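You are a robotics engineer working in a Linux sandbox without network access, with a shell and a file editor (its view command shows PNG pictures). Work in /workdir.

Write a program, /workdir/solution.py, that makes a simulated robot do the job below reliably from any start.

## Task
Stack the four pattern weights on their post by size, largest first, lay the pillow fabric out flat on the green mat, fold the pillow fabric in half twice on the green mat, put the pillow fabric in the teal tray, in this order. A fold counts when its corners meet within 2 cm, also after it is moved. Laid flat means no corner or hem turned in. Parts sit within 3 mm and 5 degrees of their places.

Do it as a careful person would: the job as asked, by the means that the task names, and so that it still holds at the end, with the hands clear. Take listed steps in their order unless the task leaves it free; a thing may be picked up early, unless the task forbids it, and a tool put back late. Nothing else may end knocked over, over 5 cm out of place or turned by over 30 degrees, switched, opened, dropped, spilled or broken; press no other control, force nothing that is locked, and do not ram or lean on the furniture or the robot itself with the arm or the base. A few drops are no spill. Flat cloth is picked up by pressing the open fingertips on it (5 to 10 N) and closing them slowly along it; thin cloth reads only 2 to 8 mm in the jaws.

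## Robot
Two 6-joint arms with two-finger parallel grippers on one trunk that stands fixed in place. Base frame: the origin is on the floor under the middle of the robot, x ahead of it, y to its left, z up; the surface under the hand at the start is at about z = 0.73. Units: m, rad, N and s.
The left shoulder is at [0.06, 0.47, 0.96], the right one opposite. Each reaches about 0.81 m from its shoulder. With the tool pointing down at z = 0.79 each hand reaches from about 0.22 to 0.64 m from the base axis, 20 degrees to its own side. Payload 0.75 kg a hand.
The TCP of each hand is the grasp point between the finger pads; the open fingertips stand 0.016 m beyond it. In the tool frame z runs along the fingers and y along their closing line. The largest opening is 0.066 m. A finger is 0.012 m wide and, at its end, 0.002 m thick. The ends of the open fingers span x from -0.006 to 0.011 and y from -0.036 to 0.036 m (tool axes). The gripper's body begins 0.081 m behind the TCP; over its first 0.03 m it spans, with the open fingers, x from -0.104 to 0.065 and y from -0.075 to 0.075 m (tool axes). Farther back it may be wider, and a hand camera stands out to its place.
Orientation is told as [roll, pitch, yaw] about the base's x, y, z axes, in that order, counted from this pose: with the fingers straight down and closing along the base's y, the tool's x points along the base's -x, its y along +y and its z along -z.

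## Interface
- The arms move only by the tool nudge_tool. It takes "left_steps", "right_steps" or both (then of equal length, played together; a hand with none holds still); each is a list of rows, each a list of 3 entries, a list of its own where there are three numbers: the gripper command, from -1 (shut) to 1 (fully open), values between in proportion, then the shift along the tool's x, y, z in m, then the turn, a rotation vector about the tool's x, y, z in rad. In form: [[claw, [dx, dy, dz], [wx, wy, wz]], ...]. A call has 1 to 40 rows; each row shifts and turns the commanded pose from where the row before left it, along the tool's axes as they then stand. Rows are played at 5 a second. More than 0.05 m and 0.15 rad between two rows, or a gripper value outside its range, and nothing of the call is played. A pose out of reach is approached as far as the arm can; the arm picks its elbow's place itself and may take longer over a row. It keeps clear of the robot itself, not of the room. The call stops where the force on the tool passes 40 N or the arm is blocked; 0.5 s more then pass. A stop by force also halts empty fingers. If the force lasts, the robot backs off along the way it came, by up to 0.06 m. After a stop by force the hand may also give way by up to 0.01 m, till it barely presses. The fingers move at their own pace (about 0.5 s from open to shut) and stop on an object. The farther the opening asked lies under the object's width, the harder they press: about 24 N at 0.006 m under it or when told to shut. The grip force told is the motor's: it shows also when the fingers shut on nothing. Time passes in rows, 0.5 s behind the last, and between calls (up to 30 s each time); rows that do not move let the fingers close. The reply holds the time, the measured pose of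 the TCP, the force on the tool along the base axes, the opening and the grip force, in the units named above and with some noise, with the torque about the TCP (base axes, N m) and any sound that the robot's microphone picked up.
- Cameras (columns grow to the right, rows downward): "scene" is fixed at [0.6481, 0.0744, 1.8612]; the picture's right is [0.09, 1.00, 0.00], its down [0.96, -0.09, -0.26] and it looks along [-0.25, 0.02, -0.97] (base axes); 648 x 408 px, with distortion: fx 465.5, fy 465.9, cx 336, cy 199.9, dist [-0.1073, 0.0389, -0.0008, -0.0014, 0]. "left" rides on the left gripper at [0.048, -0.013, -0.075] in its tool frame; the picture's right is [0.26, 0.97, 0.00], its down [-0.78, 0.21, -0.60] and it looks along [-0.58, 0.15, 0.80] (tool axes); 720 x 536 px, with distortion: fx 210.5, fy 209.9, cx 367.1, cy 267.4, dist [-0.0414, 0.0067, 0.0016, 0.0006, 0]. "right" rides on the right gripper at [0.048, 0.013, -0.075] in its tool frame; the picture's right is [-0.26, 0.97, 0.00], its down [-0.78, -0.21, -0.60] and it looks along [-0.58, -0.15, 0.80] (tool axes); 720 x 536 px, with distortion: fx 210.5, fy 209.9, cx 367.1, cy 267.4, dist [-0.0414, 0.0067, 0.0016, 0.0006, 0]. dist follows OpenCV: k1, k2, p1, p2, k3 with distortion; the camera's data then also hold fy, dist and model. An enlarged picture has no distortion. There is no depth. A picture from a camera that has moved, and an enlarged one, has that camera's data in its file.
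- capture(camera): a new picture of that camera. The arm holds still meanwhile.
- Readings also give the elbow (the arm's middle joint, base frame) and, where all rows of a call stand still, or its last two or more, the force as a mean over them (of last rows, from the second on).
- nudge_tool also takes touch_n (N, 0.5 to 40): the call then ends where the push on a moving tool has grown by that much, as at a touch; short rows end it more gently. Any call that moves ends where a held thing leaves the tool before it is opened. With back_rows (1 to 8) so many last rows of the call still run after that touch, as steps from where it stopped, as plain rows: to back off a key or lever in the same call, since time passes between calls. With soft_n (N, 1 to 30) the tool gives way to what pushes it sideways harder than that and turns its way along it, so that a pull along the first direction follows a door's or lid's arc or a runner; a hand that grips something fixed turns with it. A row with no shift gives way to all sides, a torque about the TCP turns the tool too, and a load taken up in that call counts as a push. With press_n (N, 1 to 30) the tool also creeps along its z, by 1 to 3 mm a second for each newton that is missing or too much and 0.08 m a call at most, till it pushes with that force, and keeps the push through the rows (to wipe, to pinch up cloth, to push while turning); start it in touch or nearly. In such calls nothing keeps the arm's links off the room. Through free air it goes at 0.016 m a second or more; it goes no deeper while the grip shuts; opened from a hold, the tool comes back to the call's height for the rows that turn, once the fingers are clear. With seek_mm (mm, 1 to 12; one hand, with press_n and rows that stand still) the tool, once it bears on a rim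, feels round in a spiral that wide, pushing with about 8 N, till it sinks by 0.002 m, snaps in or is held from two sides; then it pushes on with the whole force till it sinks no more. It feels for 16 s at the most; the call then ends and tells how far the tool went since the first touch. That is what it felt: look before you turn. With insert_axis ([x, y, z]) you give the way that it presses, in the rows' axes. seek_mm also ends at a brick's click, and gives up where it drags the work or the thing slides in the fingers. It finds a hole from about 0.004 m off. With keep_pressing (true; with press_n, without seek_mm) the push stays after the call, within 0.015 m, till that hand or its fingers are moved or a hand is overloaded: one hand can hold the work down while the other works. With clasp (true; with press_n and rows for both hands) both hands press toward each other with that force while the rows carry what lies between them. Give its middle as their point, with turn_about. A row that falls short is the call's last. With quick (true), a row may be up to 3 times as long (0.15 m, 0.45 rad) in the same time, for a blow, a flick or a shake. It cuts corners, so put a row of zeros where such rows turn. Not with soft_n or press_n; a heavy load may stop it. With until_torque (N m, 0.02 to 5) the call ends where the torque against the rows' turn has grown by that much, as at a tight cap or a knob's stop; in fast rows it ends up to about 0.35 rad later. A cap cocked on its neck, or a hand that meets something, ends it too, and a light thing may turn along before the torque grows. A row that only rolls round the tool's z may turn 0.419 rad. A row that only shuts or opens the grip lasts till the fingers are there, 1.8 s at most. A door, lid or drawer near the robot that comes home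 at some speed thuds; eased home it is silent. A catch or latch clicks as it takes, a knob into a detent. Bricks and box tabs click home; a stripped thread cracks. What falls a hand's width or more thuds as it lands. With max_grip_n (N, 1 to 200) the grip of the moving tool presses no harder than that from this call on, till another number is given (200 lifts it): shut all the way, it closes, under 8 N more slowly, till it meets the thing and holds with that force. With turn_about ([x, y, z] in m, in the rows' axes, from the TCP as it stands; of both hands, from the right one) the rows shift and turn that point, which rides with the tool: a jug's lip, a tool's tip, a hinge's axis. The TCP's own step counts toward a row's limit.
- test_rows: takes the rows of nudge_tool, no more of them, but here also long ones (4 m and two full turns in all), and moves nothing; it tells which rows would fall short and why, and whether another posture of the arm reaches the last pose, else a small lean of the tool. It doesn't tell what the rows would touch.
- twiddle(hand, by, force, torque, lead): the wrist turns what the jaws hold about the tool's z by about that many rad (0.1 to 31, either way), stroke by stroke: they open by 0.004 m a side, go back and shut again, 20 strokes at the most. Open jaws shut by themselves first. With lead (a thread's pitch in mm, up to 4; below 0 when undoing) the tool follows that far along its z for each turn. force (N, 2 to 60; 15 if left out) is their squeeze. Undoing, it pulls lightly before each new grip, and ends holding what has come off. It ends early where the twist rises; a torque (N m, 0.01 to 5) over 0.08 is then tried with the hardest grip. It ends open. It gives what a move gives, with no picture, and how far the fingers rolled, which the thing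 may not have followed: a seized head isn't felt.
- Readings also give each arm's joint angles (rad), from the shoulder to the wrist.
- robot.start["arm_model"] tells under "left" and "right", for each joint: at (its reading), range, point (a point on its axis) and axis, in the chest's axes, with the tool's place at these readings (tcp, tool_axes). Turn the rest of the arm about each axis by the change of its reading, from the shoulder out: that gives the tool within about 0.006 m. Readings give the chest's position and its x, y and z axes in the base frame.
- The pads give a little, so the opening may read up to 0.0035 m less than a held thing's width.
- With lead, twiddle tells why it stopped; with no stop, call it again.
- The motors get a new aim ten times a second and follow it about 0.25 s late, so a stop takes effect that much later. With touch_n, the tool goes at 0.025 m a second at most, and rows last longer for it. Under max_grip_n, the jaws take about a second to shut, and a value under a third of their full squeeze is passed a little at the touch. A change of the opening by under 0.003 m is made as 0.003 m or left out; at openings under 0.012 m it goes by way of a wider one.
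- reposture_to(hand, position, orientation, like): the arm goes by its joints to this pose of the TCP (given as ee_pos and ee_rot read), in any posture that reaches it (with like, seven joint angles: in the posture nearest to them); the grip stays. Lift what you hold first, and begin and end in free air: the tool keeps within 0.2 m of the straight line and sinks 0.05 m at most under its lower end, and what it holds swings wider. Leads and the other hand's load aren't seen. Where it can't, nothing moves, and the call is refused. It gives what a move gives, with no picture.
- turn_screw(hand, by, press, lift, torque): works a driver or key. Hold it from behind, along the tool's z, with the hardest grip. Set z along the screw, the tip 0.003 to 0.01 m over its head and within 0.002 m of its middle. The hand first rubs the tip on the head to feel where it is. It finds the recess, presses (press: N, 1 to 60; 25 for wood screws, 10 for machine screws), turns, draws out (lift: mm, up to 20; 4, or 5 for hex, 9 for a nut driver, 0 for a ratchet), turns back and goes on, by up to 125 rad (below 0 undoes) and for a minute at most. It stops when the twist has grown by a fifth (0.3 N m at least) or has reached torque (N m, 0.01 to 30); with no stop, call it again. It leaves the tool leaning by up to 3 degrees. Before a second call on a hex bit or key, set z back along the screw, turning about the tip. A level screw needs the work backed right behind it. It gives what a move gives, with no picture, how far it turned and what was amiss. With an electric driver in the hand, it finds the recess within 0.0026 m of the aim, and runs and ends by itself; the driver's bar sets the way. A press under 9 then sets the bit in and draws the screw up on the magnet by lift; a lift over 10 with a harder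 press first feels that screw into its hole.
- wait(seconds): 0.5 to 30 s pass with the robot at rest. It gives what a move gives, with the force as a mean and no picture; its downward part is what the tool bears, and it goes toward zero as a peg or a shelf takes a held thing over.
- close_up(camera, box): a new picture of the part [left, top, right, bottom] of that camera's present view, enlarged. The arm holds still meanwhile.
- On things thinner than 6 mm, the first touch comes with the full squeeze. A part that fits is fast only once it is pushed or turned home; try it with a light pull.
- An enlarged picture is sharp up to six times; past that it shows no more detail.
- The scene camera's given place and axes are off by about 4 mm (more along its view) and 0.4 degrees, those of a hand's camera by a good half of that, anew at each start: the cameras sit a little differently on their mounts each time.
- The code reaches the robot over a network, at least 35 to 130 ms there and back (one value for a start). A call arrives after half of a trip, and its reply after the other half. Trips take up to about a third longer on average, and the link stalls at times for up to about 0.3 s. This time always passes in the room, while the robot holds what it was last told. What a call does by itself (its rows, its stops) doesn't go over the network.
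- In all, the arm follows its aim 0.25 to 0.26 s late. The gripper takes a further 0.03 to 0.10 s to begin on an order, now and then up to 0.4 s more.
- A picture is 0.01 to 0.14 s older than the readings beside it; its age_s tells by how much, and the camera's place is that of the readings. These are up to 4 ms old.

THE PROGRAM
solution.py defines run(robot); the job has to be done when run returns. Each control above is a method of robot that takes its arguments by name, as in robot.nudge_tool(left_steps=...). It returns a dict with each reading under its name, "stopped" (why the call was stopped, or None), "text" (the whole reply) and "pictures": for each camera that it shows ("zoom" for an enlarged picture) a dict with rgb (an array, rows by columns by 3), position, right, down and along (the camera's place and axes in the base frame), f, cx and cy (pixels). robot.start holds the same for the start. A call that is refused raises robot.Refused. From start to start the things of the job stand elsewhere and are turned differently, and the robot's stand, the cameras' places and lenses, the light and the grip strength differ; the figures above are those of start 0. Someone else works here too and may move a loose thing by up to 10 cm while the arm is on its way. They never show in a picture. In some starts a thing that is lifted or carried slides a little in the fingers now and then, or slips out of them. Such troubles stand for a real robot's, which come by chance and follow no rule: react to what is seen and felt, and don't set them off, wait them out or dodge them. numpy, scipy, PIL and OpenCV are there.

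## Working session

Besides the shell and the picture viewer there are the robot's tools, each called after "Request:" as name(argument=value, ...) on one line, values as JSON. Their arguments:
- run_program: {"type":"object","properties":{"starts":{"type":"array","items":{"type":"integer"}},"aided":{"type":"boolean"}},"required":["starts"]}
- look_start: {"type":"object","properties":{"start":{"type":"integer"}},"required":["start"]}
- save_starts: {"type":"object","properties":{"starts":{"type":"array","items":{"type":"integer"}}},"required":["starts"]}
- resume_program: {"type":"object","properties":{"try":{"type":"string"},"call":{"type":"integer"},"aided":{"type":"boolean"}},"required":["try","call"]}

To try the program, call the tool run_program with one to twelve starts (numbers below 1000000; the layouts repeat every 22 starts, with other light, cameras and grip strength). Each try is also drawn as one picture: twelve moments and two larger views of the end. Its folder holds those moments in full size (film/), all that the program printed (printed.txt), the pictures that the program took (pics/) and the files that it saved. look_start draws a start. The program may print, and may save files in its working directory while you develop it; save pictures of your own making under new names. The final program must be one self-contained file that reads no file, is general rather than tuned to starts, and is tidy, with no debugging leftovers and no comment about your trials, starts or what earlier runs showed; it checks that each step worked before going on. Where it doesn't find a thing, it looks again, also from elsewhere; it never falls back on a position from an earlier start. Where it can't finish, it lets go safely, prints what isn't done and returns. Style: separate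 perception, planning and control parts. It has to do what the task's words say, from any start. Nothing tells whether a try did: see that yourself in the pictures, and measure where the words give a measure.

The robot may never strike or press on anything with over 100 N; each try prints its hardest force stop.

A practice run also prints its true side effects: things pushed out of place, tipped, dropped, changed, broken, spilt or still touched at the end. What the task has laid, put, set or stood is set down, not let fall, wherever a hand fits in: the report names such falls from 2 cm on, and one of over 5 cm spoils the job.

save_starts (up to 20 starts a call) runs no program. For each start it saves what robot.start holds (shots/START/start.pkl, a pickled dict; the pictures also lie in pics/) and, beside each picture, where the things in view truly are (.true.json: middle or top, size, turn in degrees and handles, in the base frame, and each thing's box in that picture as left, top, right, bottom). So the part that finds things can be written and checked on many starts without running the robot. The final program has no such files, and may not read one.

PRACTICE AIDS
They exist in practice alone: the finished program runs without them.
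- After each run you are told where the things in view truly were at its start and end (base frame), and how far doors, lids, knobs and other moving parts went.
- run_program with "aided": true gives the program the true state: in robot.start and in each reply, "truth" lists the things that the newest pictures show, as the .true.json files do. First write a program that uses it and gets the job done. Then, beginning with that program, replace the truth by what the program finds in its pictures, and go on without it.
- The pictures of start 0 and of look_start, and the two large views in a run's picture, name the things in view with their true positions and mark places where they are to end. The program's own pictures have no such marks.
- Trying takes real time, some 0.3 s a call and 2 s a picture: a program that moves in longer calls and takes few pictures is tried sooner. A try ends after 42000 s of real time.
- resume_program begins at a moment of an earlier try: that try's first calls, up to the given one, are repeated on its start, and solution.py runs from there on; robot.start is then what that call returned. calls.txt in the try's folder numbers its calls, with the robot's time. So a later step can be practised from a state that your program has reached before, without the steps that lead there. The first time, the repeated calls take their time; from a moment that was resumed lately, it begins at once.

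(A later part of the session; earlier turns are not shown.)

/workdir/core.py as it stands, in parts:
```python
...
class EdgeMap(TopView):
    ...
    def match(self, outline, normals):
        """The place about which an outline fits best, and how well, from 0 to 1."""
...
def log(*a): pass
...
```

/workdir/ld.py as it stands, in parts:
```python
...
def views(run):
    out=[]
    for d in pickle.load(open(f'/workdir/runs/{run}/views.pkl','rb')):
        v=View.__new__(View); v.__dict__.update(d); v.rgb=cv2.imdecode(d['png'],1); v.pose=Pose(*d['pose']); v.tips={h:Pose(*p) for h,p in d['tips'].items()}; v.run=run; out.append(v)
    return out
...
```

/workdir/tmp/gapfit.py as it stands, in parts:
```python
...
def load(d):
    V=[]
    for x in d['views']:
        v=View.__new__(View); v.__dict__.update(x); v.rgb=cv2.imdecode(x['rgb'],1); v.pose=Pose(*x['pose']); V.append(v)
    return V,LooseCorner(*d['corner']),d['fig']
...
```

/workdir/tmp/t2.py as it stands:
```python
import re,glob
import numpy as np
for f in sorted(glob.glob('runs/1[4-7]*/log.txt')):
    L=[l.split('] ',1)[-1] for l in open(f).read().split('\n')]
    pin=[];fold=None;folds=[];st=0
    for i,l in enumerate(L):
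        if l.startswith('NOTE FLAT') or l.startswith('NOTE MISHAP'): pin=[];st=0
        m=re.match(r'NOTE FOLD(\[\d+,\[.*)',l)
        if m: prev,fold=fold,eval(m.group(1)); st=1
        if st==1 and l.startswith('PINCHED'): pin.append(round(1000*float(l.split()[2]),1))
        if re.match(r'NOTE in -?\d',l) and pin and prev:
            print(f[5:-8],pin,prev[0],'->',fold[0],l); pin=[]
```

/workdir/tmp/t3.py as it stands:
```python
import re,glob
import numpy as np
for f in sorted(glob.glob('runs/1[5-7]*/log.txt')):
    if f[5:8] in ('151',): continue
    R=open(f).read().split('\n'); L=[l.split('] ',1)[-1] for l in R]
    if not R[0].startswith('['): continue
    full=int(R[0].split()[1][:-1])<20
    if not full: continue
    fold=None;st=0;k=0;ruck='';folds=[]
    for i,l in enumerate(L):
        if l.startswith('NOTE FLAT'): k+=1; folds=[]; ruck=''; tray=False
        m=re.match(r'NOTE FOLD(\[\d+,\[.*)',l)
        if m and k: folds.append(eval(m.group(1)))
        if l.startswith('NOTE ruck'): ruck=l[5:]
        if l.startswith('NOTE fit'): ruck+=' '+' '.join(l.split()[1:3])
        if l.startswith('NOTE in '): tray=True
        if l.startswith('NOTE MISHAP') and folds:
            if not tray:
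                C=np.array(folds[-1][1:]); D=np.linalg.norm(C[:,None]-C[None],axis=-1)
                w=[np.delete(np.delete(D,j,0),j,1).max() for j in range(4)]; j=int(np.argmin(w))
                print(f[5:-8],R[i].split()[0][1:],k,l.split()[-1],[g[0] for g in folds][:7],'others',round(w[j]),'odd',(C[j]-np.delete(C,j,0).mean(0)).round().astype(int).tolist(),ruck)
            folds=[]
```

```bash
cd /workdir; python3 tmp/t3.py | tail -42 | cut -c1-170; echo; python3 tmp/t2.py | tail -30
```

```text
154_start171 1274 1 meet [52, 51, 56, 56, 55, 57] others 20 odd [28, 40, -1] ruck [0.88, 7.0, -8.0, 0.0] fit 0.87
154_start174 630 2 meet [39, 40, 37, 39, 38, 38] others 21 odd [24, 27, -7] ruck [0.88, 0.0, -1.0, -0.05] fit 0.93
154_start92 643 2 meet [32, 31, 32, 31, 32, 32] others 14 odd [12, 22, -4] ruck [0.87, 3.0, 3.0, -0.05] fit 0.95
154_start93 495 1 meet [23, 23, 21, 19, 19, 19] others 15 odd [1, 8, 15] ruck [0.79, 8.0, -1.0, 0.0] fit 0.95
154_start93 1275 2 one [20] others 13 odd [-6, -16, -2] 
154_start96 1085 2 meet [28, 28, 15, 13, 14, 11] others 8 odd [3, -8, -2] ruck [0.81, 6.0, -1.0, -0.05] fit 0.84
154_start98 939 3 other [95, 96] others 75 odd [16, -65, -12] ruck [0.31, -15.0, 0.0, 0.2]
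155_start178 208 1 other [55, 42] others 13 odd [-9, 35, 9] ruck [0.52, 1.0, 27.0, -0.15]
155_start180 287 1 other [19, 18, 21] others 12 odd [6, 13, -2] ruck [0.74, -9.0, 11.0, 0.05] fit 0.62
155_start186 263 1 other [89, 101] others 27 odd [5, 88, 8] ruck [0.52, -3.0, -1.0, -0.1]
155_start190 269 1 meet [23, 23, 21, 18, 18] others 15 odd [-13, -7, 2] ruck [0.86, 8.0, 13.0, 0.0] fit 0.94
156_start200 273 1 other [116, 96] others 79 odd [37, 59, 15] ruck [0.3, 19.0, -3.0, 0.2]
156_start201 315 1 meet [159, 161, 155, 154, 151, 152] others 13 odd [27, 144, 10] ruck [0.68, -2.0, 5.0, -0.15] fit 0.91
156_start208 408 1 meet [30, 30, 34, 33, 31, 31] others 23 odd [-11, 18, 4] ruck [0.79, 14.0, -9.0, 0.05] fit 0.91
156_start209 246 1 other [37, 35] others 15 odd [8, 21, 19] ruck [0.84, 10.0, 16.0, -0.05] fit 0.58
156_start209 401 2 other [28, 27] others 10 odd [-4, 16, 15] ruck [0.78, 6.0, 17.0, 0.1] fit 0.61
156_start210 290 1 meet [29, 20, 20, 19, 24] others 19 odd [4, -16, 0] ruck [0.86, 1.0, -3.0, 0.05] fit 0.95
164_start220 238 1 other [164, 165] others 135 odd [68, 93, 9] ruck 0.51 0.4
164_start221 270 1 meet [28, 28, 19, 18, 16] others 13 odd [-11, -7, -3] ruck 0.94 0.73 fit 0.9
164_start222 568 2 meet [25, 25, 15, 15, 15, 25] others 14 odd [-9, 16, -1] ruck 0.94 0.69 fit 0.8
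164_start223 1012 1 layers [16, 17, 11, 12, 11, 11, 12] others 18 odd [16, 6, -2] ruck 0.95 0.8 fit 0.94
164_start225 760 2 other [59, 53] others 21 odd [3, 44, 7] ruck 0.62 0.45
164_start227 765 2 other [30, 30] others 26 odd [8, -19, -6] ruck 0.92 0.74 fit 0.55
164_start229 831 3 one [23] others 18 odd [-12, -12, 9] 
169_start240 220 1 other [36, 34] others 11 odd [-10, 24, 13] ruck 0.64 0.77
169_start241 650 1 meet [30, 30, 25, 19] others 16 odd [14, -3, 1] ruck 0.94 0.75 fit 0.95
169_start243 275 1 other [9, 8, 7, 12] others 10 odd [8, -5, 0] ruck 0.95 0.64 fit 0.76
169_start243 608 2 meet [33, 32, 24, 25, 25, 21, 21] others 17 odd [1, -17, 0] ruck 0.95 0.68 fit 0.94
169_start250 327 1 other [20, 19, 12, 11] others 7 odd [1, 8, -1] ruck 0.95 0.84 fit 0.75
169_start251 347 1 other [31, 31] others 18 odd [-7, 27, 2] ruck 0.71 0.83 fit 0.78
170_start252 627 1 meet [41, 39, 20, 19, 18, 19, 19] others 13 odd [-19, 3, 9] ruck 0.94 0.84 fit 0.93
170_start260 371 1 meet [26, 26, 18, 16, 15, 15, 16] others 15 odd [-11, 5, 1] ruck 0.93 0.79 fit 0.95
170_start263 990 2 meet [32, 27, 27, 26, 27, 26, 25] others 21 odd [-7, 9, 15] ruck 0.93 0.62 fit 0.93
171_start264 207 1 other [70, 73] others 11 odd [-13, 65, 12] ruck 0.48 0.33
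171_start264 500 2 meet [21, 21, 25] others 10 odd [11, 16, -5] ruck 0.96 0.85 fit 0.97
171_start265 182 1 one [33] others 24 odd [-21, 5, -6] 
171_start266 802 2 other [106, 107] others 78 odd [8, 77, 2] ruck 0.4 0.45
171_start267 481 2 other [26, 25] others 20 odd [16, -11, 1] ruck 0.96 1.0 fit nan
171_start268 457 1 other [23, 23, 15, 14, 19, 15] others 13 odd [3, -8, -7] ruck 0.88 0.62 fit 0.54
171_start272 568 2 meet [27, 28, 25, 24, 30, 28] others 12 odd [19, 10, 7] ruck 0.93 0.75 fit 0.85
171_start274 241 1 other [76, 76] others 15 odd [-11, 69, 0] ruck 0.45 0.45
171_start275 216 1 other [42, 37] others 30 odd [-17, -19, -8] ruck 0.96 0.87 fit 0.75

154_start94 [9.7, 3.8] 11 -> 15 NOTE in 10
154_start95 [4.0] 166 -> 16 NOTE in 13
154_start96 [9.2, 10.0, 5.9, 4.4] 30 -> 53 NOTE in 3
154_start99 [7.6, 4.0] 14 -> 40 NOTE in 5
156_start203 [9.3, 9.6, 4.8] 13 -> 15 NOTE in 8
156_start204 [5.0] 16 -> 16 NOTE in 7
156_start205 [4.3] 23 -> 49 NOTE in 1
156_start207 [9.0, 9.4, 3.6] 11 -> 14 NOTE in 13
156_start211 [9.6, 9.8, 9.4, 3.5] 13 -> 13 NOTE in 10
164_start221 [5.1] 18 -> 26 NOTE in 5
164_start224 [11.4, 10.5, 10.4, 4.4] 13 -> 12 NOTE in 6
164_start225 [9.0, 9.9, 9.0, 3.9] 11 -> 24 NOTE in 5
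164_start226 [4.2] 12 -> 11 NOTE in 8
164_start227 [4.0] 17 -> 39 NOTE in 8
164_start228 [10.1, 9.6, 5.0] 10 -> 14 NOTE in 6
164_start229 [4.3] 18 -> 25 NOTE in 6
169_start244 [7.5, 4.1] 14 -> 16 NOTE in 9
169_start248 [5.0] 18 -> 44 NOTE in 6
170_start252 [9.8, 9.4, 4.4] 115 -> 28 NOTE in 15
170_start256 [9.0, 9.0, 4.0] 16 -> 12 NOTE in 11
170_start257 [10.4, 9.6, 9.6, 4.0] 13 -> 11 NOTE in 10
170_start261 [4.3] 17 -> 14 NOTE in 4
170_start262 [5.3] 14 -> 45 NOTE in 8
170_start262 [2.7, 9.5, 8.7, 10.3, 2.3, 3.8] 23 -> 23 NOTE in 5
171_start264 [4.5, 5.1, 4.2] 15 -> 15 NOTE in 10
171_start265 [4.0, 5.0, 4.3] 19 -> 17 NOTE in 13
171_start266 [5.5, 5.3, 4.8] 23 -> 21 NOTE in 12
171_start269 [10.9, 10.9, 4.6] 21 -> 25 NOTE in 6
171_start270 [8.7, 3.4] 11 -> 9 NOTE in 5
171_start271 [3.7, 3.7] 19 -> 20 NOTE in 5
```

```bash
cd /workdir; awk '{n=substr($1,2)+0; if(n>=236 && n<=290) print}' runs/171_start269/log.txt | grep -vE "post|tray|basket|seen|fabric" | cut -c1-200
```

```text
[236 348s 1198r] NOTE ruck 0.92 0.78
[236 348s 1199r] NOTE fit 0.91 [ 6.8  0.4 -0.3 -0.2 -0.1]
[236 348s 1199r] NOTE gap 8 [-2,6,5] true 19 [[4,5,18],[12,4,1],[0,-1,2],[4,11,3]]
[239 353s 1208r]    right [ 0.3555 -0.039   0.7332] err [1.5 1.7 4.3] [ 0.3 -0.   0.5] F [-4.0, -5.8, 11.5] o 0.0399 q [ 1.    0.88  1.23 -0.03  1.    0.85]
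[246 360s 1239r] NOTE FOLD[30,[2,-6,25],[-2,2,1],[-4,-10,3],[4,14,2]]
[246 360s 1239r] NOTE size [17,6] 1.032
[250 367s 1244r] NOTE ruck 0.93 0.78
[250 367s 1245r] NOTE fit 0.92 [11.2 -0.2  0.9  0.   0.2]
[250 367s 1245r] NOTE gap 25 [4,6,25] true 30 [[4,7,25],[12,4,1],[0,0,3],[24,11,2]]
[253 372s 1255r]    right [ 0.3566 -0.0308  0.7336] err [1.5 1.2 4.8] [ 0.1 -0.1 -0.2] F [-3.3, -4.7, 10.7] o 0.0392 q [ 1.    0.91  1.18 -0.03  1.03  0.88]
[260 380s 1301r] NOTE FOLD[30,[0,-9,7],[0,1,1],[-4,-11,4],[4,19,3]]
[260 380s 1301r] NOTE size [17,6] 1.032
[264 386s 1306r] NOTE ruck 0.92 0.78
[264 386s 1306r] NOTE fit 0.92 [ 8.   0.4 -0.5  0.1 -0.3]
[264 386s 1306r] NOTE gap 9 [2,4,8] true 31 [[2,4,7],[12,4,1],[0,-1,4],[29,10,3]]
[268 395s 1316r]    right [0.3698 0.0103 0.7354] err [ 5.5  4.8 12. ] [ 1.1 -0.4 -0.3] F [3.3, -0.5, 13.5] o 0.0049 q [0.91 0.86 1.36 0.49 0.63 0.43]
[269 396s 1320r]    right [0.3698 0.0097 0.7356] err [5.5 4.2 9.8] [ 0.9 -0.3 -0.6] F [4.8, 4.8, 6.3] o 0.0046 q [0.91 0.86 1.36 0.48 0.63 0.44]
[271 399s 1338r]    left [0.4194 0.1469 0.7317] err [ 5.9 -1.4  7.9] [-0.7 -0.9  0. ] F [-0.5, 1.5, 17.6] o 0.0374 q [0.7  0.74 1.53 0.05 0.86 0.76]
[273 402s 1377r] PINCHED left 0.0109
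[275 404s 1387r]    left [0.425  0.1263 0.7326] err [ 6.4 -0.4  5.1] [-0.4 -0.5 -0. ] F [-3.8, 3.7, 13.1] o 0.0109 q [0.72 0.79 1.43 0.05 0.91 0.78]
[276 404s 1396r]    left [0.4245 0.1265 0.7326] err [ 5.9 -0.2  3.5] [-0.3 -0.4  0.2] F [-0.9, 1.0, 9.6] o 0.0109 q [0.72 0.79 1.43 0.05 0.91 0.79]
[284 414s 1440r] NOTE FOLD[22,[2,-9,12],[0,4,1],[-4,-7,3],[2,11,2]]
[284 414s 1440r] NOTE size [15,6] 1.017
[288 421s 1445r] NOTE ruck 0.93 0.73
[288 421s 1446r] NOTE fit 0.94 [ 8.6  0.3 -0.2 -0.   0.1]
[288 421s 1446r] NOTE gap 10 [2,1,9] true 22 [[1,1,12],[14,0,1],[4,-5,3],[21,3,2]]
```

```bash
cd /workdir; cat > tmp/t7.py <<'E'
import re,glob
for f in sorted(glob.glob('runs/1[5-7]*/log.txt')):
    if int(f[5:8])<156: continue
    L=[l.split('] ',1)[-1] for l in open(f).read().split('\n')]
    prev=None;act=[];n=0;tray=False
    for l in L:
        if l.startswith('NOTE FLAT') or l.startswith('NOTE MISHAP'): prev=None;n=0;tray=False
        if l.startswith('NOTE in '): tray=True
        m=re.match(r'\s+(left|right) \[.* o ([\d.]+) q',l)
        if m: act.append((m[1],float(m[2])))
        m=re.match(r'NOTE gap (\d+) (\S+) true (\d+) (\S+)',l)
        if m:
            if prev and act and all(0.038<o<0.042 for h,o in act) and len(set(h for h,o in act))==1:
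                n+=1
                if n==1 and not tray: print(f[5:-8],prev[1],prev[2],'T',prev[3],prev[4],'->',m[1],m[2],'T',m[3],m[4])
            prev=m;act=[]
E
python3 tmp/t7.py; grep -n "def print_of" -A14 src/20_fabric_view.py; grep -n "def print_place" -A16 src/20_fabric_view.py; grep -n "def corner_figure" -A14 src/20_fabric_view.py
```

```text
156_start201 16 [7,5,14] T 154 [[149,38,12],[7,6,1],[0,-1,1],[12,5,19]] -> 25 [11,6,23] T 152 [[147,37,11],[7,6,1],[0,-1,1],[12,5,3]]
156_start203 19 [2,6,18] T 19 [[1,4,17],[11,3,1],[-1,-2,1],[2,5,3]] -> 7 [2,2,3] T 15 [[0,0,7],[14,0,1],[2,-5,1],[5,0,3]]
156_start204 19 [3,2,19] T 18 [[2,0,13],[15,4,1],[10,-6,1],[4,0,3]] -> 15 [3,0,12] T 16 [[1,-1,3],[15,3,1],[10,-7,2],[0,-2,1]]
156_start205 16 [4,-1,16] T 22 [[4,0,13],[8,18,1],[2,7,1],[2,1,13]] -> 9 [4,-1,1] T 23 [[1,-2,7],[15,16,0],[8,5,1],[7,-4,6]]
156_start207 17 [7,-4,16] T 16 [[8,-5,15],[10,2,1],[0,-3,1],[5,-5,3]] -> 18 [12,-5,14] T 13 [[10,-6,7],[9,2,1],[0,-2,1],[5,-4,4]]
156_start208 24 [17,-6,16] T 32 [[22,-1,22],[9,6,1],[0,-1,2],[30,-6,10]] -> 23 [18,-12,3] T 31 [[21,-9,2],[9,5,1],[0,-1,2],[29,-10,6]]
156_start210 17 [6,3,2] T 20 [[5,2,6],[20,3,1],[14,-8,1],[0,-1,4]] -> 33 [21,-2,26] T 19 [[1,1,2],[19,3,1],[13,-8,1],[0,-2,1]]
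156_start211 12 [5,5,10] T 16 [[6,5,13],[13,-2,1],[-1,-1,1],[6,3,4]] -> 7 [1,6,3] T 12 [[1,4,2],[11,-1,1],[-1,-2,1],[6,7,2]]
164_start221 21 [8,10,17] T 18 [[9,9,15],[5,4,1],[0,-2,3],[7,11,3]] -> 19 [6,12,14] T 16 [[5,10,12],[5,5,1],[0,-2,2],[6,12,3]]
164_start221 23 [15,-8,17] T 23 [[0,-1,4],[13,-4,9],[17,-9,18],[12,-1,1]] -> 18 [11,-9,12] T 18 [[-1,-1,3],[12,-5,10],[12,-11,11],[12,-2,1]]
164_start222 14 [10,-3,10] T 15 [[0,-1,1],[11,1,11],[12,-3,11],[13,1,2]] -> 35 [24,-4,27] T 25 [[0,-1,1],[10,-1,11],[24,-6,4],[12,2,2]]
164_start223 13 [6,1,13] T 11 [[4,2,12],[11,3,4],[2,0,10],[11,3,9]] -> 15 [8,-1,13] T 12 [[7,2,7],[11,4,3],[1,0,9],[10,2,7]]
164_start224 21 [5,3,19] T 19 [[1,0,13],[16,-4,1],[6,-9,1],[4,3,2]] -> 13 [0,2,6] T 16 [[1,-1,7],[16,-3,1],[6,-8,1],[5,4,2]]
164_start225 10 [1,3,8] T 11 [[2,1,5],[7,6,1],[1,-4,2],[0,0,2]] -> 20 [7,2,19] T 15 [[7,-1,13],[8,7,1],[1,-2,2],[-1,0,2]]
164_start226 19 [11,6,15] T 19 [[0,-2,2],[4,9,3],[10,6,16],[11,1,1]] -> 10 [5,8,0] T 13 [[0,-2,2],[4,10,2],[4,7,3],[11,1,1]]
164_start227 8 [1,4,7] T 19 [[2,3,11],[14,9,0],[12,0,1],[-1,-1,4]] -> 4 [-1,3,2] T 18 [[2,0,2],[12,10,0],[10,2,1],[-1,-2,1]]
164_start228 13 [4,1,13] T 14 [[3,0,13],[10,0,1],[4,-6,2],[0,-1,2]] -> 11 [9,-1,8] T 11 [[8,-2,8],[11,1,1],[4,-7,2],[0,-2,2]]
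164_start229 17 [2,2,18] T 21 [[2,0,14],[15,7,0],[7,-1,1],[0,5,5]] -> 12 [2,0,13] T 19 [[0,-1,7],[17,4,1],[9,-2,2],[4,3,5]]
169_start241 25 [3,21,11] T 26 [[5,21,11],[10,1,1],[0,-2,1],[7,8,4]] -> 21 [2,19,4] T 20 [[3,18,3],[10,2,1],[-1,-1,1],[6,12,4]]
169_start243 28 [22,-3,18] T 25 [[1,-1,3],[12,7,4],[23,-3,15],[20,-4,1]] -> 21 [18,-3,11] T 21 [[0,-2,2],[10,7,3],[21,-3,8],[21,-3,1]]
169_start244 20 [7,13,14] T 24 [[11,13,17],[7,8,1],[0,-1,1],[10,10,12]] -> 14 [2,11,10] T 15 [[2,12,8],[6,8,1],[0,-1,1],[7,8,7]]
169_start248 18 [3,10,15] T 16 [[2,11,9],[9,0,1],[1,-3,2],[10,4,3]] -> 22 [8,7,21] T 20 [[10,6,7],[8,1,1],[0,-2,2],[16,2,12]]
170_start252 16 [7,-11,11] T 20 [[12,-10,16],[10,3,1],[0,-2,2],[4,0,3]] -> 18 [8,-14,3] T 19 [[9,-13,7],[9,3,1],[0,-1,2],[10,5,3]]
170_start252 8 [6,4,6] T 128 [[0,-1,2],[7,5,6],[113,54,23],[19,-4,1]] -> 7 [1,2,6] T 121 [[1,-4,2],[3,5,3],[106,53,21],[14,-3,1]]
170_start256 11 [5,6,8] T 18 [[5,4,13],[11,0,2],[1,-3,3],[3,11,14]] -> 11 [10,4,3] T 16 [[9,3,6],[11,2,1],[0,-3,2],[1,10,10]]
170_start257 18 [4,8,15] T 17 [[4,7,15],[10,2,1],[0,-2,1],[0,5,5]] -> 11 [1,0,8] T 14 [[1,-1,5],[14,-2,1],[4,-7,1],[5,-1,2]]
170_start260 22 [12,-7,18] T 16 [[10,-5,11],[8,7,1],[0,-2,2],[12,-5,2]] -> 19 [11,-8,14] T 16 [[9,-7,5],[7,8,1],[0,-2,2],[11,-6,3]]
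170_start261 15 [8,7,11] T 18 [[0,-2,1],[1,13,2],[8,5,12],[9,-3,1]] -> 11 [8,6,5] T 17 [[0,-2,1],[2,14,2],[9,5,4],[9,-2,1]]
170_start262 22 [10,7,19] T 20 [[6,8,17],[8,4,1],[0,-2,1],[6,4,2]] -> 11 [10,3,6] T 14 [[7,6,10],[8,4,1],[0,-2,1],[5,2,3]]
170_start262 18 [-1,17,4] T 30 [[0,-1,1],[-3,20,9],[-2,15,11],[15,-3,1]] -> 20 [11,-5,2] T 26 [[6,-18,1],[0,-1,4],[9,-7,4],[18,-19,1]]
170_start263 21 [17,-3,14] T 27 [[21,-3,17],[17,-11,1],[9,-18,4],[-1,0,1]] -> 26 [10,14,19] T 26 [[13,15,20],[9,5,1],[1,-2,4],[-4,16,1]]
171_start264 25 [2,4,6] T 22 [[2,2,7],[18,-11,1],[0,-1,1],[-1,0,2]] -> 28 [0,1,8] T 26 [[-1,1,7],[20,-13,1],[7,-5,5],[3,-5,5]]
171_start264 22 [12,-10,16] T 20 [[0,-1,1],[5,4,10],[13,-8,14],[10,2,1]] -> 18 [13,-11,7] T 17 [[0,-1,1],[6,5,10],[13,-9,3],[11,3,1]]
171_start265 21 [15,4,15] T 18 [[-1,-1,4],[3,8,4],[14,3,13],[17,-1,1]] -> 17 [14,5,9] T 20 [[0,-1,2],[5,9,3],[15,5,10],[20,1,1]]
171_start266 13 [8,6,9] T 19 [[10,4,16],[8,1,1],[0,-1,1],[12,-3,4]] -> 38 [19,7,33] T 42 [[21,9,37],[9,2,1],[0,-1,2],[29,-3,2]]
171_start268 11 [9,1,7] T 15 [[1,0,1],[8,2,13],[9,3,13],[7,2,0]] -> 19 [18,-1,6] T 19 [[0,2,1],[8,4,14],[19,0,5],[7,3,0]]
171_start269 8 [-2,6,5] T 19 [[4,5,18],[12,4,1],[0,-1,2],[4,11,3]] -> 25 [4,6,25] T 30 [[4,7,25],[12,4,1],[0,0,3],[24,11,2]]
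171_start270 16 [4,6,15] T 10 [[4,6,6],[9,2,1],[0,-2,1],[1,4,3]] -> 13 [0,6,11] T 12 [[-1,7,4],[10,3,1],[0,-2,1],[0,5,3]]
171_start271 20 [4,11,17] T 17 [[7,11,14],[8,2,2],[1,-1,4],[6,3,4]] -> 17 [4,8,15] T 27 [[11,9,26],[8,3,2],[1,-1,3],[8,8,3]]
171_start272 22 [10,-14,16] T 25 [[9,-15,13],[9,6,0],[-1,-2,1],[2,-2,2]] -> 27 [11,-24,8] T 30 [[12,-24,6],[9,6,0],[0,-2,1],[5,-6,1]]
7:def print_of(rgb):
8-    """The print's figure: high on its lavender leaves, low on its orange ground."""
9-    light = np.log(np.float32(rgb) + 12)
10-    return cv2.GaussianBlur(light[..., 2] - light[..., 0], (0, 0), 1.5)
11-
12-
13-def best_match(picture, pattern):
14-    """How well a pattern fits into a picture at best, and at which row and column."""
15-    _, score, _, (column, row) = cv2.minMaxLoc(cv2.matchTemplate(picture, pattern, cv2.TM_CCOEFF_NORMED))
16-    return score, row, column
17-
18-
19-def millimetres(grid):
20-    """A grid that is told in millimetres, as a two-way array of places."""
21-    return 0.001 * np.moveaxis(grid, 0, -1)
247:def print_place(view, corner, figure, first, last):
248-    """Find the rows of a flat corner's figure between two distances from its short hem on a packet. Tells how well
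249-    they fit, how many millimetres along and across the loose corner they put their own, and how they are turned."""
250-    def fit(yaw):
251-        places = corner.place + millimetres(np.mgrid[first - 20:last + 34, -16:84]) @ corner.axes @ turn(yaw * UP)[:2, :2]
252-        score, along, across = best_match(print_of(view.sample(above(places, 0.008))), figure[first:last, 4:])
253-        return score, along - 20, across - 20, yaw
254-
255-    return max(map(fit, np.linspace(-0.2, 0.2, 9)))
256-
257-
258-def uppermost_corner(views, corner, figure):
259-    """The corner of a packet's uppermost layer, found by laying the print of a flat corner on it; None if it does not show."""
260-    def surface(along, across, yaw, height, sag, curl, flap, arch):
261-        """The points of a corner, by the millimetre, that sags and then curls up toward its short hem, most at its tip.
262-        Its long hem arches just behind that."""
263-        rows, columns = grid = np.mgrid[:60, :36]
146:    def corner_figure(self):
147-        """The print that all four corners show."""
148-        return np.median([self.corner_print(index) for index in range(4)], axis=0)
149-
150-    def open_corners(self):
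151-        """Which corners lie open. The print is mirrored, so an open corner shows the same figure as another."""
152-        prints = [self.corner_print(index)[4:50, 4:50] for index in range(4)]
153-        likeness = [max(best_match(other, own[3:-3, 3:-3])[0] for other in prints if other is not own) for own in prints]
154-        bluntness = [self.bluntness(corner.place, outward) for corner, outward in zip(self.corners(), self.box.diagonals)]
155-        return (np.array(likeness) > 0.55) & (np.array(bluntness) < self.OPEN_CORNER)
156-
157-    def shortfall(self, line):
158-        """By how much two corners lie nearer to each other than on the flat fabric."""
159-        flat, corners = Rectangle(self.middle, FABRIC_SIZE, 0.0).corners, self.corners()
160-        return length(flat[line[0]] - flat[line[1]]) - length(corners[line[0]].place - corners[line[1]].place)
```

```bash
cd /workdir; python3 tmp/hv.py 171 3 267:402,477-481 2>&1 | tail -3
```

```text
(no output)
```

View /workdir/tmp/a.png

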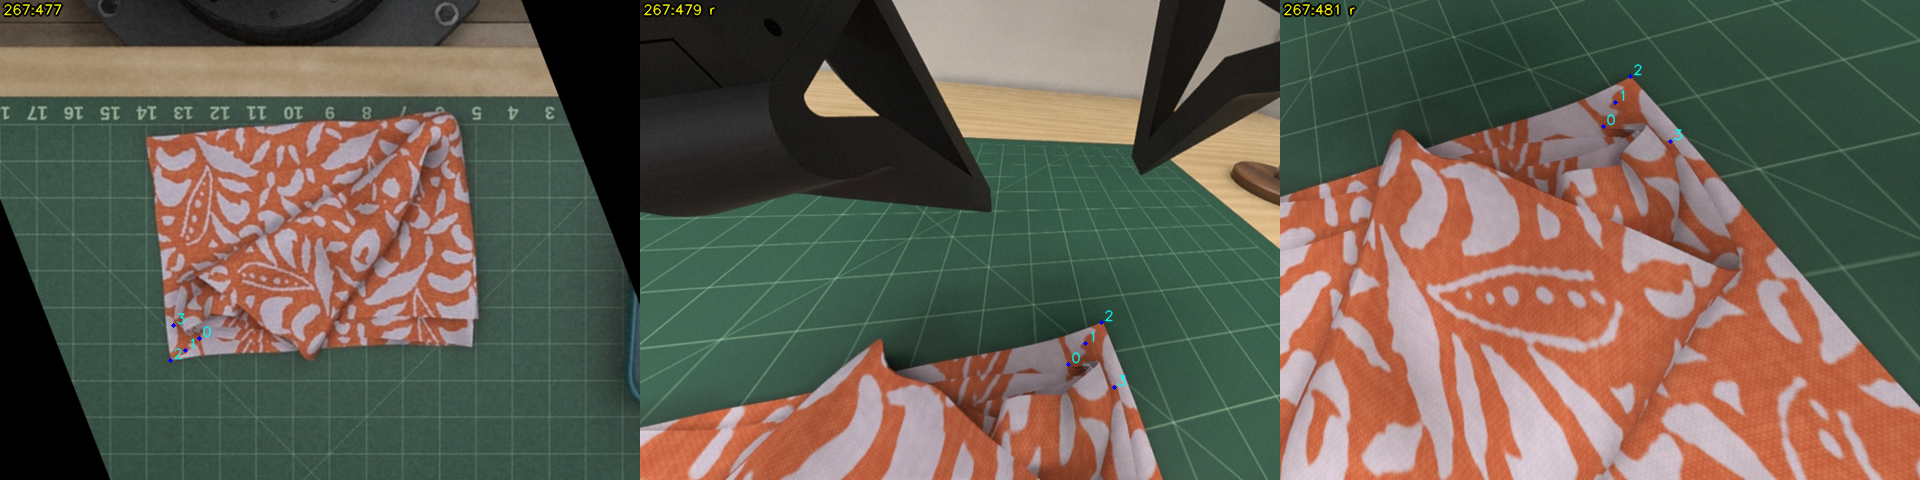

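```bash
cd /workdir; python3 tmp/hv.py 171 4 270:262,264 269:218,220 266:272,274 265:391,393 2>&1 | tail -3; grep -n "def box_around" -A16 src/10_view.py;  awk '{n=substr($1,2)+0; if(n>=470 && n<=482) print}' runs/171_start267/log.txt | grep -vE "post|tray|basket" | cut -c1-200; sed -n 476,484p runs/171_start267/calls.txt
```

```text
35:    def box_around(self, points):
36-        """The part of the picture that holds these points: left, top, right, bottom."""
37-        pixels = self.pixels(points)
38-        low = np.clip(np.floor(pixels.min(0)), 0, self.size - 16)
39-        high = np.clip(np.ceil(pixels.max(0)), low + 16, self.size)
40-        return [int(value) for value in (*low, *high)]
41-
42-    def sample(self, points, image=None):
43-        """Colours (or another image's values) at a two-way array of points; zero out of view."""
44-        pixels = np.float32(np.clip(self.pixels(points), -9, 9999))
45-        return cv2.remap(self.rgb if image is None else image, pixels[..., 0], pixels[..., 1], cv2.INTER_LINEAR)
46-
47-
48-def hit_level(origin, rays, height=0.0):
49-    """Where rays meet the level plane at a height over the table."""
50-    return origin[:2] + rays[:, :2] * ((TABLE_Z + height - origin[2]) / rays[:, 2:])
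51-
[470 700s 2210r]    left [0.4155 0.0456 0.734 ] err [3.2 0.6 7.3] [-0.1 -0.5  0.5] F [-0.5, 1.4, 10.9] o 0.0659 q [0.88 0.94 1.12 0.02 1.07 0.63]
[471 705s 2230r]    left [0.3806 0.0769 0.7337] err [ 8.2 -2.7  7. ] [-0.9 -0.9  0.4] F [5.3, -5.3, 8.3] o 0.0659 q [ 0.9   0.77  1.46  0.03  0.87 -0.95]
[471 705s 2230r]    right [ 0.1575 -0.2174  1.0017] err [-0.5  1.1  1.7] [-0.2  0.   0.2] F [0.3, 1.4, -0.2] o 0.05 q [ 1.27 -0.26  2.   -0.01  1.4   0.08]
[477 709s 2241r]    fabric [[0.433, -0.002, 0.734], [0.441, -0.012, 0.731], [0.448, -0.022, 0.733], [0.424, -0.02, 0.732]] open 0.26 top 0.772 {}
[477 709s 2241r]    seen 0.0343 Rectangle(middle=array([0.3762, 0.0729]), size=array([0.1645, 0.2203]), yaw=np.float64(0.08954727698104441))
[477 709s 2241r] NOTE FOLD[25,[-4,12,4],[4,2,1],[12,-8,3],[-12,-6,2]]
[477 709s 2241r] NOTE size [9,3] 1.017
[481 718s 2247r] NOTE ruck 0.96 1.0
[481 718s 2250r] NOTE fit nan [ 4.  -0.4 -1.   0.   0. ]
[481 718s 2250r] NOTE MISHAP the packet's corners do not lie open on each other
476 710.7 s capture
477 710.9 s close_up
478 715.2 s nudge_tool
479 715.3 s close_up
480 717.5 s nudge_tool
481 717.7 s close_up
482 723.7 s nudge_tool
483 723.8 s capture
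484 725.3 s capture
```

View /workdir/tmp/a.png

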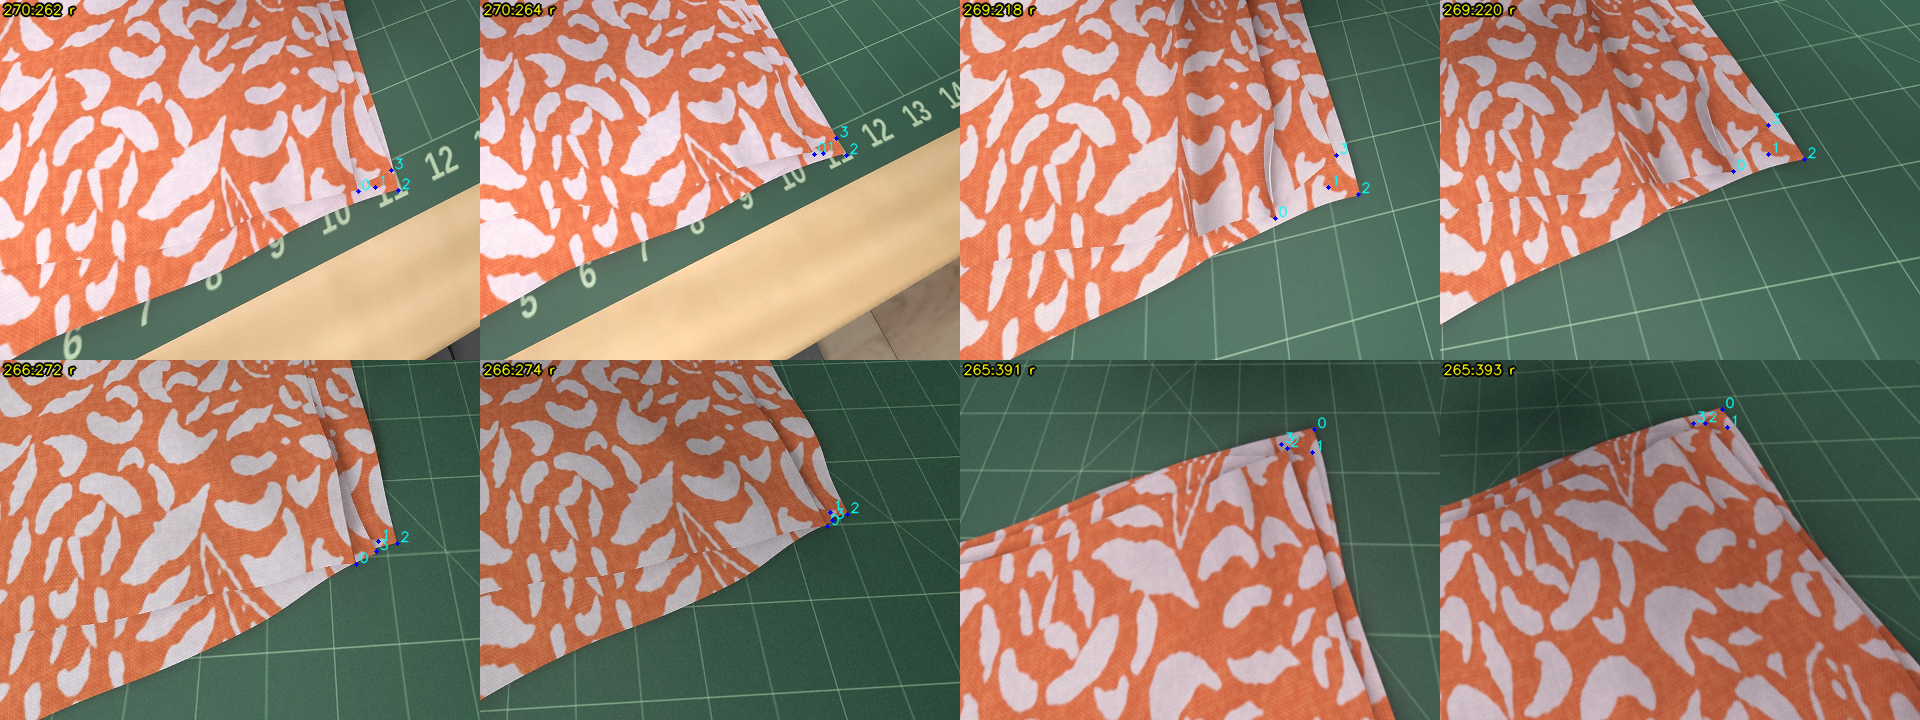

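```bash
cd /workdir; cat tmp/hv.py | head -30; cat ld.py | head -30; grep -v "#dev" src/30_arm.py | sed -n 60,137p; sed -n 1,34p src/10_view.py
```

```text
import sys; sys.path.insert(0,'/workdir')
from ld import *
# hv.py NNN cols start:a-b,...  hand views (upright crop) and zoomed scene views, with true corners
ims=[];lab=[]; cols=int(sys.argv[2]); w=1920//cols; R=float(os.environ.get('R',0.13))
for a in sys.argv[3:]:
    *rr,s,ns=a.split(':'); sys.argv[1]=(rr or [sys.argv[1]])[0]; r=glob.glob(f'/workdir/runs/{sys.argv[1]}_start{s}')+glob.glob(f'/workdir/runs/{sys.argv[1]}_start{s}_*'); r=os.path.basename(r[0]); K=state(r)['keep']; V=views(r)
    for n in ns.split(','):
        a,b=map(int,(n.split('-')*2)[:2])
        for v in V:
            if not a<=v.n<=b or (not v.hand and (v.focal[0]<560 or os.environ.get("H"))): continue
            f=v.truth.get('pillow fabric'); C=np.array(f['own_corners'])+K['off'] if f else []
            if v.hand:
                im=v.rgb.copy(); Q=[np.ravel(v.pixels(c)) for c in C]
                if np.any(v.distortion): im=im[40:340,170:570]; Q=[q-[170,40] for q in Q]
                Q=[(np.array(im.shape[1::-1])-1-q)*w/im.shape[1] for q in Q]; im=cv2.resize(im[::-1,::-1],(w,w*im.shape[0]//im.shape[1]),interpolation=cv2.INTER_CUBIC)
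            else:
                mid=hit_level(v.pose.point,v.rays(np.array([v.rgb.shape[1::-1]])/2))[0]; span=min(R*2,abs(v.pose.point[2]-.73)*v.rgb.shape[0]/2/v.focal[0]*1.15)
                t=TopView(v,mid,span,2*span/w); im=t.rgb[w//8:-w//8-1,:w].copy(); Q=[((hit_level(v.pose.point,(c-v.pose.point)[None])[0]-t.origin)/t.step)[::-1]-[0,w//8] for c in C]
            for k,(q,c) in enumerate(zip(Q,C)):
                q=tuple(int(x) for x in np.clip(q,-999,9999)); cv2.circle(im,q,2,(0,0,255),-1); cv2.putText(im,f'{k}',(q[0]+3,q[1]-2),0,0.45,(0,255,255),1,cv2.LINE_AA)
            ims.append(im); lab.append(f'{s}:{v.n} {(v.hand or " ")[0]}')
sheet(ims,cols,labels=lab)
import os; os.environ['OMP_NUM_THREADS']='1'
import pickle, glob, json, sys, time
from core import *
from PIL import Image
np.set_printoptions(precision=4,suppress=True,linewidth=220)
def views(run):
    out=[]
    for d in pickle.load(open(f'/workdir/runs/{run}/views.pkl','rb')):
        v=View.__new__(View); v.__dict__.update(d); v.rgb=cv2.imdecode(d['png'],1); v.pose=Pose(*d['pose']); v.tips={h:Pose(*p) for h,p in d['tips'].items()}; v.run=run; out.append(v)
    return out
def state(run): return pickle.load(open(f'/workdir/runs/{run}/state.pkl','rb'))
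def runs(pat): return sorted([os.path.basename(r) for r in glob.glob('/workdir/runs/'+pat) if os.path.exists(r+'/views.pkl')],key=lambda r:(r.split('_')[0],int(r.split('start')[1].split('_')[0])))
def start(i): return pickle.load(open(f'/workdir/shots/{i}/start.pkl','rb'))
def sheet(ims,cols,w=None,out='/workdir/tmp/a.png',labels=None):
    ims=[np.uint8(i*255) if i.dtype==bool else i for i in ims]
    ims=[np.ascontiguousarray(np.dstack([i]*3) if i.ndim==2 else i) for i in ims]
    if w: ims=[cv2.resize(i,(w,int(i.shape[0]*w/i.shape[1])),interpolation=cv2.INTER_AREA if w<i.shape[1] else cv2.INTER_CUBIC) for i in ims]
    H=max(i.shape[0] for i in ims); W=max(i.shape[1] for i in ims); M=np.zeros((H*((len(ims)+cols-1)//cols),W*cols,3),np.uint8)
    for k,i in enumerate(ims):
        i=i.copy()
        if labels:
            for c,t in (((0,0,0),3),((255,255,0),1)): cv2.putText(i,str(labels[k]),(3,14),0,0.45,c,t,cv2.LINE_AA)
        M[H*(k//cols):H*(k//cols)+i.shape[0],W*(k%cols):W*(k%cols)+i.shape[1]]=i
    Image.fromarray(M).save(out)
def truth(i):
    out={}
    for p in glob.glob(f'/workdir/shots/{i}/pics/*true.json'):
        T=json.load(open(p)); T=[v for v in T.values() if isinstance(v,list)][0]; out.update({t['name']:t for t in T})
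    return out
def rig0(i):
            for posture, seen in zip(postures, cameras):
                model = self.camera_pose(posture, scaled * self.ERROR_SIZES)
                miss = np.r_[(model.point - seen.point) / 3e-4, turn_vector(model.axes @ seen.axes.T) / 1e-3]
                parts.append(miss / (1 + miss @ miss / 25) ** 0.25)
            return np.concatenate(parts)

        fit = least_squares(misfit, self.errors / self.ERROR_SIZES, method="lm", ftol=1e-4)
        self.errors = fit.x * self.ERROR_SIZES

    def solve(self, goal, seed, forward=None, ease=0.004, bent=True):
        """Joint angles near the seed that bring the fingertips to a pose, and how far they miss it.

        Where the wrist gets straight, a little of the hand's lean is traded for a quiet forearm (ease)
        and for a wrist that stays bent to the seed's side (bent)."""
        forward = forward or self.tip_pose
        angles, limits = np.array(seed, float), self.limits.copy()
        if bent:
            limits[int(seed[4] < 0), 4] = np.copysign(self.LEAST_WRIST_BEND, seed[4])
        weights = np.repeat([1.0, 0.1], 3)
        roll = ease * np.eye(6)[3]
        for _ in range(40):
            pose = forward(angles)
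            miss = weights * np.r_[goal.point - pose.point, turn_vector(goal.axes @ pose.axes.T)]
            _, pivots, spindles = self.chain(angles)
            slopes = np.vstack([weights[:, None] * np.c_[np.cross(spindles, pose.point - pivots), spindles].T, roll])
            for _ in range(2):
                step = np.linalg.solve(slopes.T @ slopes + 1e-5 * np.eye(6), slopes.T @ np.r_[miss, -roll @ angles])
                slopes[:, np.where(step > 0, angles >= limits[1], angles <= limits[0])] = 0
            moved = np.clip(angles + step * min(1, 0.4 / max(np.abs(step).max(), 1e-9)), *limits)
            if np.abs(moved - angles).max() < 1e-4:
                break
            angles = moved
        return angles, float(length(miss))

    def pressing(self, pose, seed, push):
        """The pose to aim at, so that the soft joints press the fingertips straight down where they stand."""
        angles = self.solve(pose, seed)[0]
        _, pivots, spindles = self.chain(angles)
        return self.tip_pose(angles - push * np.cross(spindles, pose.point - pivots)[:, 2] / self.STIFFNESS)

    def overreach(self, point, axes):
        """By how much the wrist would have to go beyond its reach."""
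        lowest = self.limits[1, 1] - 0.025
        stretched = [(lowest, bend) for bend in np.linspace(1.7, 0.7, 6)] + [(lowest - k / 6, 0.7) for k in range(1, 8)]
        tips = [self.tip_pose(np.array([bearing(self.outward(point)), lift, bend, 0, 0.5, 0])) for lift, bend in stretched]
        farthest = np.array([tip.point - self.hand_length * tip.axes[:, 2] for tip in tips]) - self.shoulder
        wrist = point - self.hand_length * axes[..., 2] - self.shoulder
        return length(wrist[..., :2]) - np.interp(wrist[..., 2], farthest[:, 2], length(farthest[:, :2]))

    def within(self, place, radius):
        """A place, drawn in toward the shoulder if it lies farther out than a radius."""
        return self.shoulder[:2] + self.outward(place) * min(radius, length(place[:2] - self.shoulder[:2]))

    def outward(self, place):
        return unit(np.asarray(place)[:2] - self.shoulder[:2])


def plan_leg(arms, angles, goals, stride):
    """Rows of joint angles that lead arms straight to their goals, in step.

    The rows lie closer together where the big joints would turn too fast to keep up with each other."""
    legs = [(arm.tip_pose(start), goal) for arm, start, goal in zip(arms, angles, goals)]
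    count = max(max(length(end.point - begin.point) / stride, length(turn_vector(begin.axes.T @ end.axes)) / 0.125, 1)
                for begin, end in legs)
    rows = [angles]
    for share in np.linspace(0, 1, int(count + 1.95))[1:]:
        rows.append([arm.solve(blend(*leg, share), seed)[0] for arm, leg, seed in zip(arms, legs, rows[-1])])
    clock = np.r_[0, np.cumsum(np.maximum(np.abs(np.diff(rows, axis=0))[..., :3].max((1, 2)) / 0.14, 1))]
    return interp1d(clock, rows, axis=0)(np.linspace(0, clock[-1], int(clock[-1] + 1.8))[1:])


def hand_axes(facing, lean=0.0, toward=None):
    """Tool axes for a hand that points down, its camera looking along `facing` and its jaws across
    that; the fingers then lean by an angle toward `toward` (by default, the way that it faces)."""
    toward = facing if toward is None else toward
    return turn(-lean * np.r_[leftward(unit(toward)), 0]) @ turn(bearing(facing) * UP) @ TOOL_DOWN


# ====================================================================== perception

class View:
    """A picture with the pose and the lens of its camera."""

    def __init__(self, picture, gains=1.0):
        self.rgb = np.ascontiguousarray(np.clip(np.round(np.asarray(picture["rgb"]) * gains), 0, 255), np.uint8)
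        axes = np.array([picture["right"], picture["down"], picture["along"]]).T
        self.pose = Pose(np.array(picture["position"], float), turn(turn_vector(axes)))
        self.focal = np.array([picture["f"], picture.get("fy", picture["f"])], float)
        self.centre = np.array([picture["cx"], picture["cy"]], float)
        self.distortion = np.array(picture.get("dist", np.zeros(5)), float)

    @property
    def size(self):
        return np.array(self.rgb.shape[1::-1])

    def pixels(self, points):
        """Where points show in the picture; far outside it for those out of view."""
        local = (np.asarray(points) - self.pose.point) @ self.pose.axes
        x, y = np.moveaxis(np.clip(local[..., :2] / np.maximum(local[..., 2:], 1e-4), -4, 4), -1, 0)
        k1, k2, p1, p2, k3 = self.distortion
        r = x * x + y * y
        gain = 1 + r * (k1 + r * (k2 + r * k3))
        bent = [x * gain + 2 * p1 * x * y + p2 * (r + 2 * x * x),
                y * gain + 2 * p2 * x * y + p1 * (r + 2 * y * y)]
        return self.centre + self.focal * np.stack(bent, -1)

    def rays(self, pixels):
        lens = np.array([[self.focal[0], 0, self.centre[0]], [0, self.focal[1], self.centre[1]], [0, 0, 1]])
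        flat = cv2.undistortPointsIter(np.asarray(pixels, float).reshape(-1, 1, 2), lens, self.distortion,
                                       None, None, (cv2.TERM_CRITERIA_COUNT, 25, 0)).reshape(-1, 2)
        return unit(np.c_[flat, np.ones(len(flat))] @ self.pose.axes.T)
```

```bash
cd /workdir; cat > tmp/t8.py <<'E'
import sys; sys.path.insert(0,'/workdir')
from ld import *
for r,ns in (('171_start267',(479,481)),('171_start265',(391,393))):
    for d in pickle.load(open(f'/workdir/runs/{r}/views.pkl','rb')):
        if d['n'] in ns:
            print(r,d['n'],np.round(d['pose'][0],3),np.round(np.array(d['pose'][1])[:,2],2),d['focal'],d['centre'],'tip',np.round(d['tips']['right'][0],3),np.round(np.array(d['tips']['right'][1]).T,2).tolist())
E
python3 tmp/t8.py; grep -n "def loose_corner" -A14 src/20_fabric_view.py
```

```text
171_start267 479 [0.392 0.02  0.86 ] [ 0.9  -0.23 -0.38] [270.2 270.2] [237.4 379.6] tip [ 0.478 -0.003  0.804] [[-0.88, -0.15, -0.45], [-0.03, 0.97, -0.25], [0.48, -0.21, -0.85]]
171_start267 481 [0.394 0.051 0.92 ] [ 0.75  0.12 -0.65] [448.5 448.5] [671.  624.1] tip [0.461 0.07  0.841] [[-0.97, -0.07, -0.24], [-0.13, 0.96, 0.26], [0.21, 0.29, -0.93]]
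171_start265 391 [ 0.458 -0.085  0.941] [ 0.65  0.05 -0.75] [541.4 541.4] [278.  752.7] tip [ 0.511 -0.08   0.852] [[-0.96, -0.26, -0.08], [-0.27, 0.96, 0.04], [0.07, 0.06, -1.0]]
171_start265 393 [ 0.414 -0.01   0.933] [ 0.73  0.14 -0.67] [484.8 484.8] [643.3 666.1] tip [0.475 0.006 0.85 ] [[-0.95, -0.24, -0.21], [-0.28, 0.95, 0.13], [0.17, 0.18, -0.97]]
227:def loose_corner(packet, side):
228-    """The loose corner of a packet that lies with its closed end to the left, and was folded open on a given side."""
229-    axes = np.array([packet.box.axes[:, 1], -SIDE[side] * packet.box.axes[:, 0]])
230-    return LooseCorner(packet.tip_toward(-axes.sum(0)).place, axes)
231-
232-
233-def outermost_corners(rim, corner):
234-    """The corners that stand out at a packet's loose corner, from the one farthest along to the one farthest across."""
235-    rim = rim[length(rim - corner.place) < 0.035]
236-    return rim[np.argmin(rim @ corner.axes.T @ [[1, 1, 0.35], [0.35, 1, 1]], axis=0)]
237-
238-
239-def corners_in(view, corner, floor):
240-    """The outermost corners as a close picture shows them; None if it does not."""
241-    top = TopView(view, corner.place, 0.06, 0.0005, floor + 0.003)
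```

```bash
cd /workdir; sed -e 's/if n==1 and not tray: print(f\[5:-8\],/if n>1 and not tray: print(f[5:-8],n,/' tmp/t7.py > tmp/t7b.py; python3 tmp/t7b.py | awk '{print $1,$2,$3,$4,"T",$6,"->",$9,$10,"T",$12}'; echo TRAY;  sed -e 's/if n==1 and not tray: print(f\[5:-8\],/if tray: print(f[5:-8],n,/' tmp/t7.py > tmp/t7b.py; python3 tmp/t7b.py | awk '{print $1,$2,$3,$4,"T",$6,"->",$9,$10,"T",$12}'
```

```text
164_start223 2 14 [7,-3,13] T 12 -> 14 [4,-9,10] T 14
164_start223 3 14 [4,-9,11] T 13 -> 14 [6,-6,12] T 16
164_start223 4 11 [3,-3,10] T 17 -> 11 [7,-6,8] T 22
164_start225 2 13 [1,4,14] T 14 -> 18 [5,4,18] T 14
164_start225 3 11 [2,3,11] T 13 -> 7 [6,3,4] T 11
169_start243 2 21 [18,-3,11] T 21 -> 22 [20,-4,8] T 22
169_start248 2 12 [3,6,11] T 15 -> 14 [5,5,13] T 19
170_start252 2 11 [0,5,10] T 114 -> 5 [-1,3,2] T 116
170_start257 2 12 [1,1,11] T 13 -> 11 [1,-2,9] T 13
170_start260 2 19 [11,-8,14] T 16 -> 21 [14,-12,10] T 17
170_start260 3 21 [14,-12,10] T 17 -> 21 [14,-14,9] T 18
170_start263 2 26 [10,14,19] T 26 -> 22 [18,-4,15] T 26
170_start263 3 22 [18,-4,15] T 26 -> 26 [17,-3,20] T 25
170_start263 4 26 [17,-3,20] T 25 -> 21 [15,-3,15] T 24
171_start266 2 22 [5,8,21] T 33 -> 15 [9,8,10] T 27
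171_start269 2 25 [4,6,25] T 30 -> 9 [2,4,8] T 31
TRAY
156_start203 2 15 [9,0,17] T 15 -> 11 [8,-2,12] T 13
156_start207 2 17 [9,-6,18] T 15 -> 17 [10,-7,16] T 12
156_start207 3 17 [10,-7,16] T 12 -> 17 [9,-8,17] T 13
164_start221 2 18 [11,-9,12] T 18 -> 29 [19,-13,22] T 27
164_start221 3 29 [19,-13,22] T 27 -> 22 [13,-15,15] T 22
164_start221 4 22 [13,-15,15] T 22 -> 21 [8,-17,9] T 21
164_start225 4 24 [19,-6,15] T 24 -> 27 [23,-8,7] T 28
164_start225 5 27 [23,-8,7] T 28 -> 25 [21,-10,11] T 28
164_start228 2 16 [9,-3,18] T 14 -> 14 [7,-4,16] T 11
164_start229 2 23 [16,-14,9] T 26 -> 22 [14,-14,2] T 30
164_start229 3 22 [14,-14,2] T 30 -> 19 [14,-11,0] T 31
169_start244 2 15 [13,4,13] T 17 -> 17 [13,3,16] T 16
169_start244 3 17 [13,3,16] T 16 -> 15 [10,3,15] T 15
171_start264 2 20 [13,-10,17] T 16 -> 17 [13,-11,8] T 16
171_start264 3 17 [13,-11,8] T 16 -> 18 [12,-12,8] T 16
171_start265 2 20 [16,1,17] T 17 -> 19 [16,1,14] T 18
171_start265 3 19 [16,1,14] T 18 -> 19 [19,-2,9] T 20
171_start266 3 20 [19,-3,10] T 21 -> 18 [17,-3,9] T 20
171_start266 4 18 [17,-3,9] T 20 -> 19 [17,-5,12] T 21
171_start269 3 25 [21,-1,18] T 26 -> 16 [15,-1,11] T 18
171_start271 2 17 [17,0,9] T 21 -> 17 [14,2,14] T 20
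171_start271 3 17 [14,2,14] T 20 -> 17 [15,0,13] T 21
```

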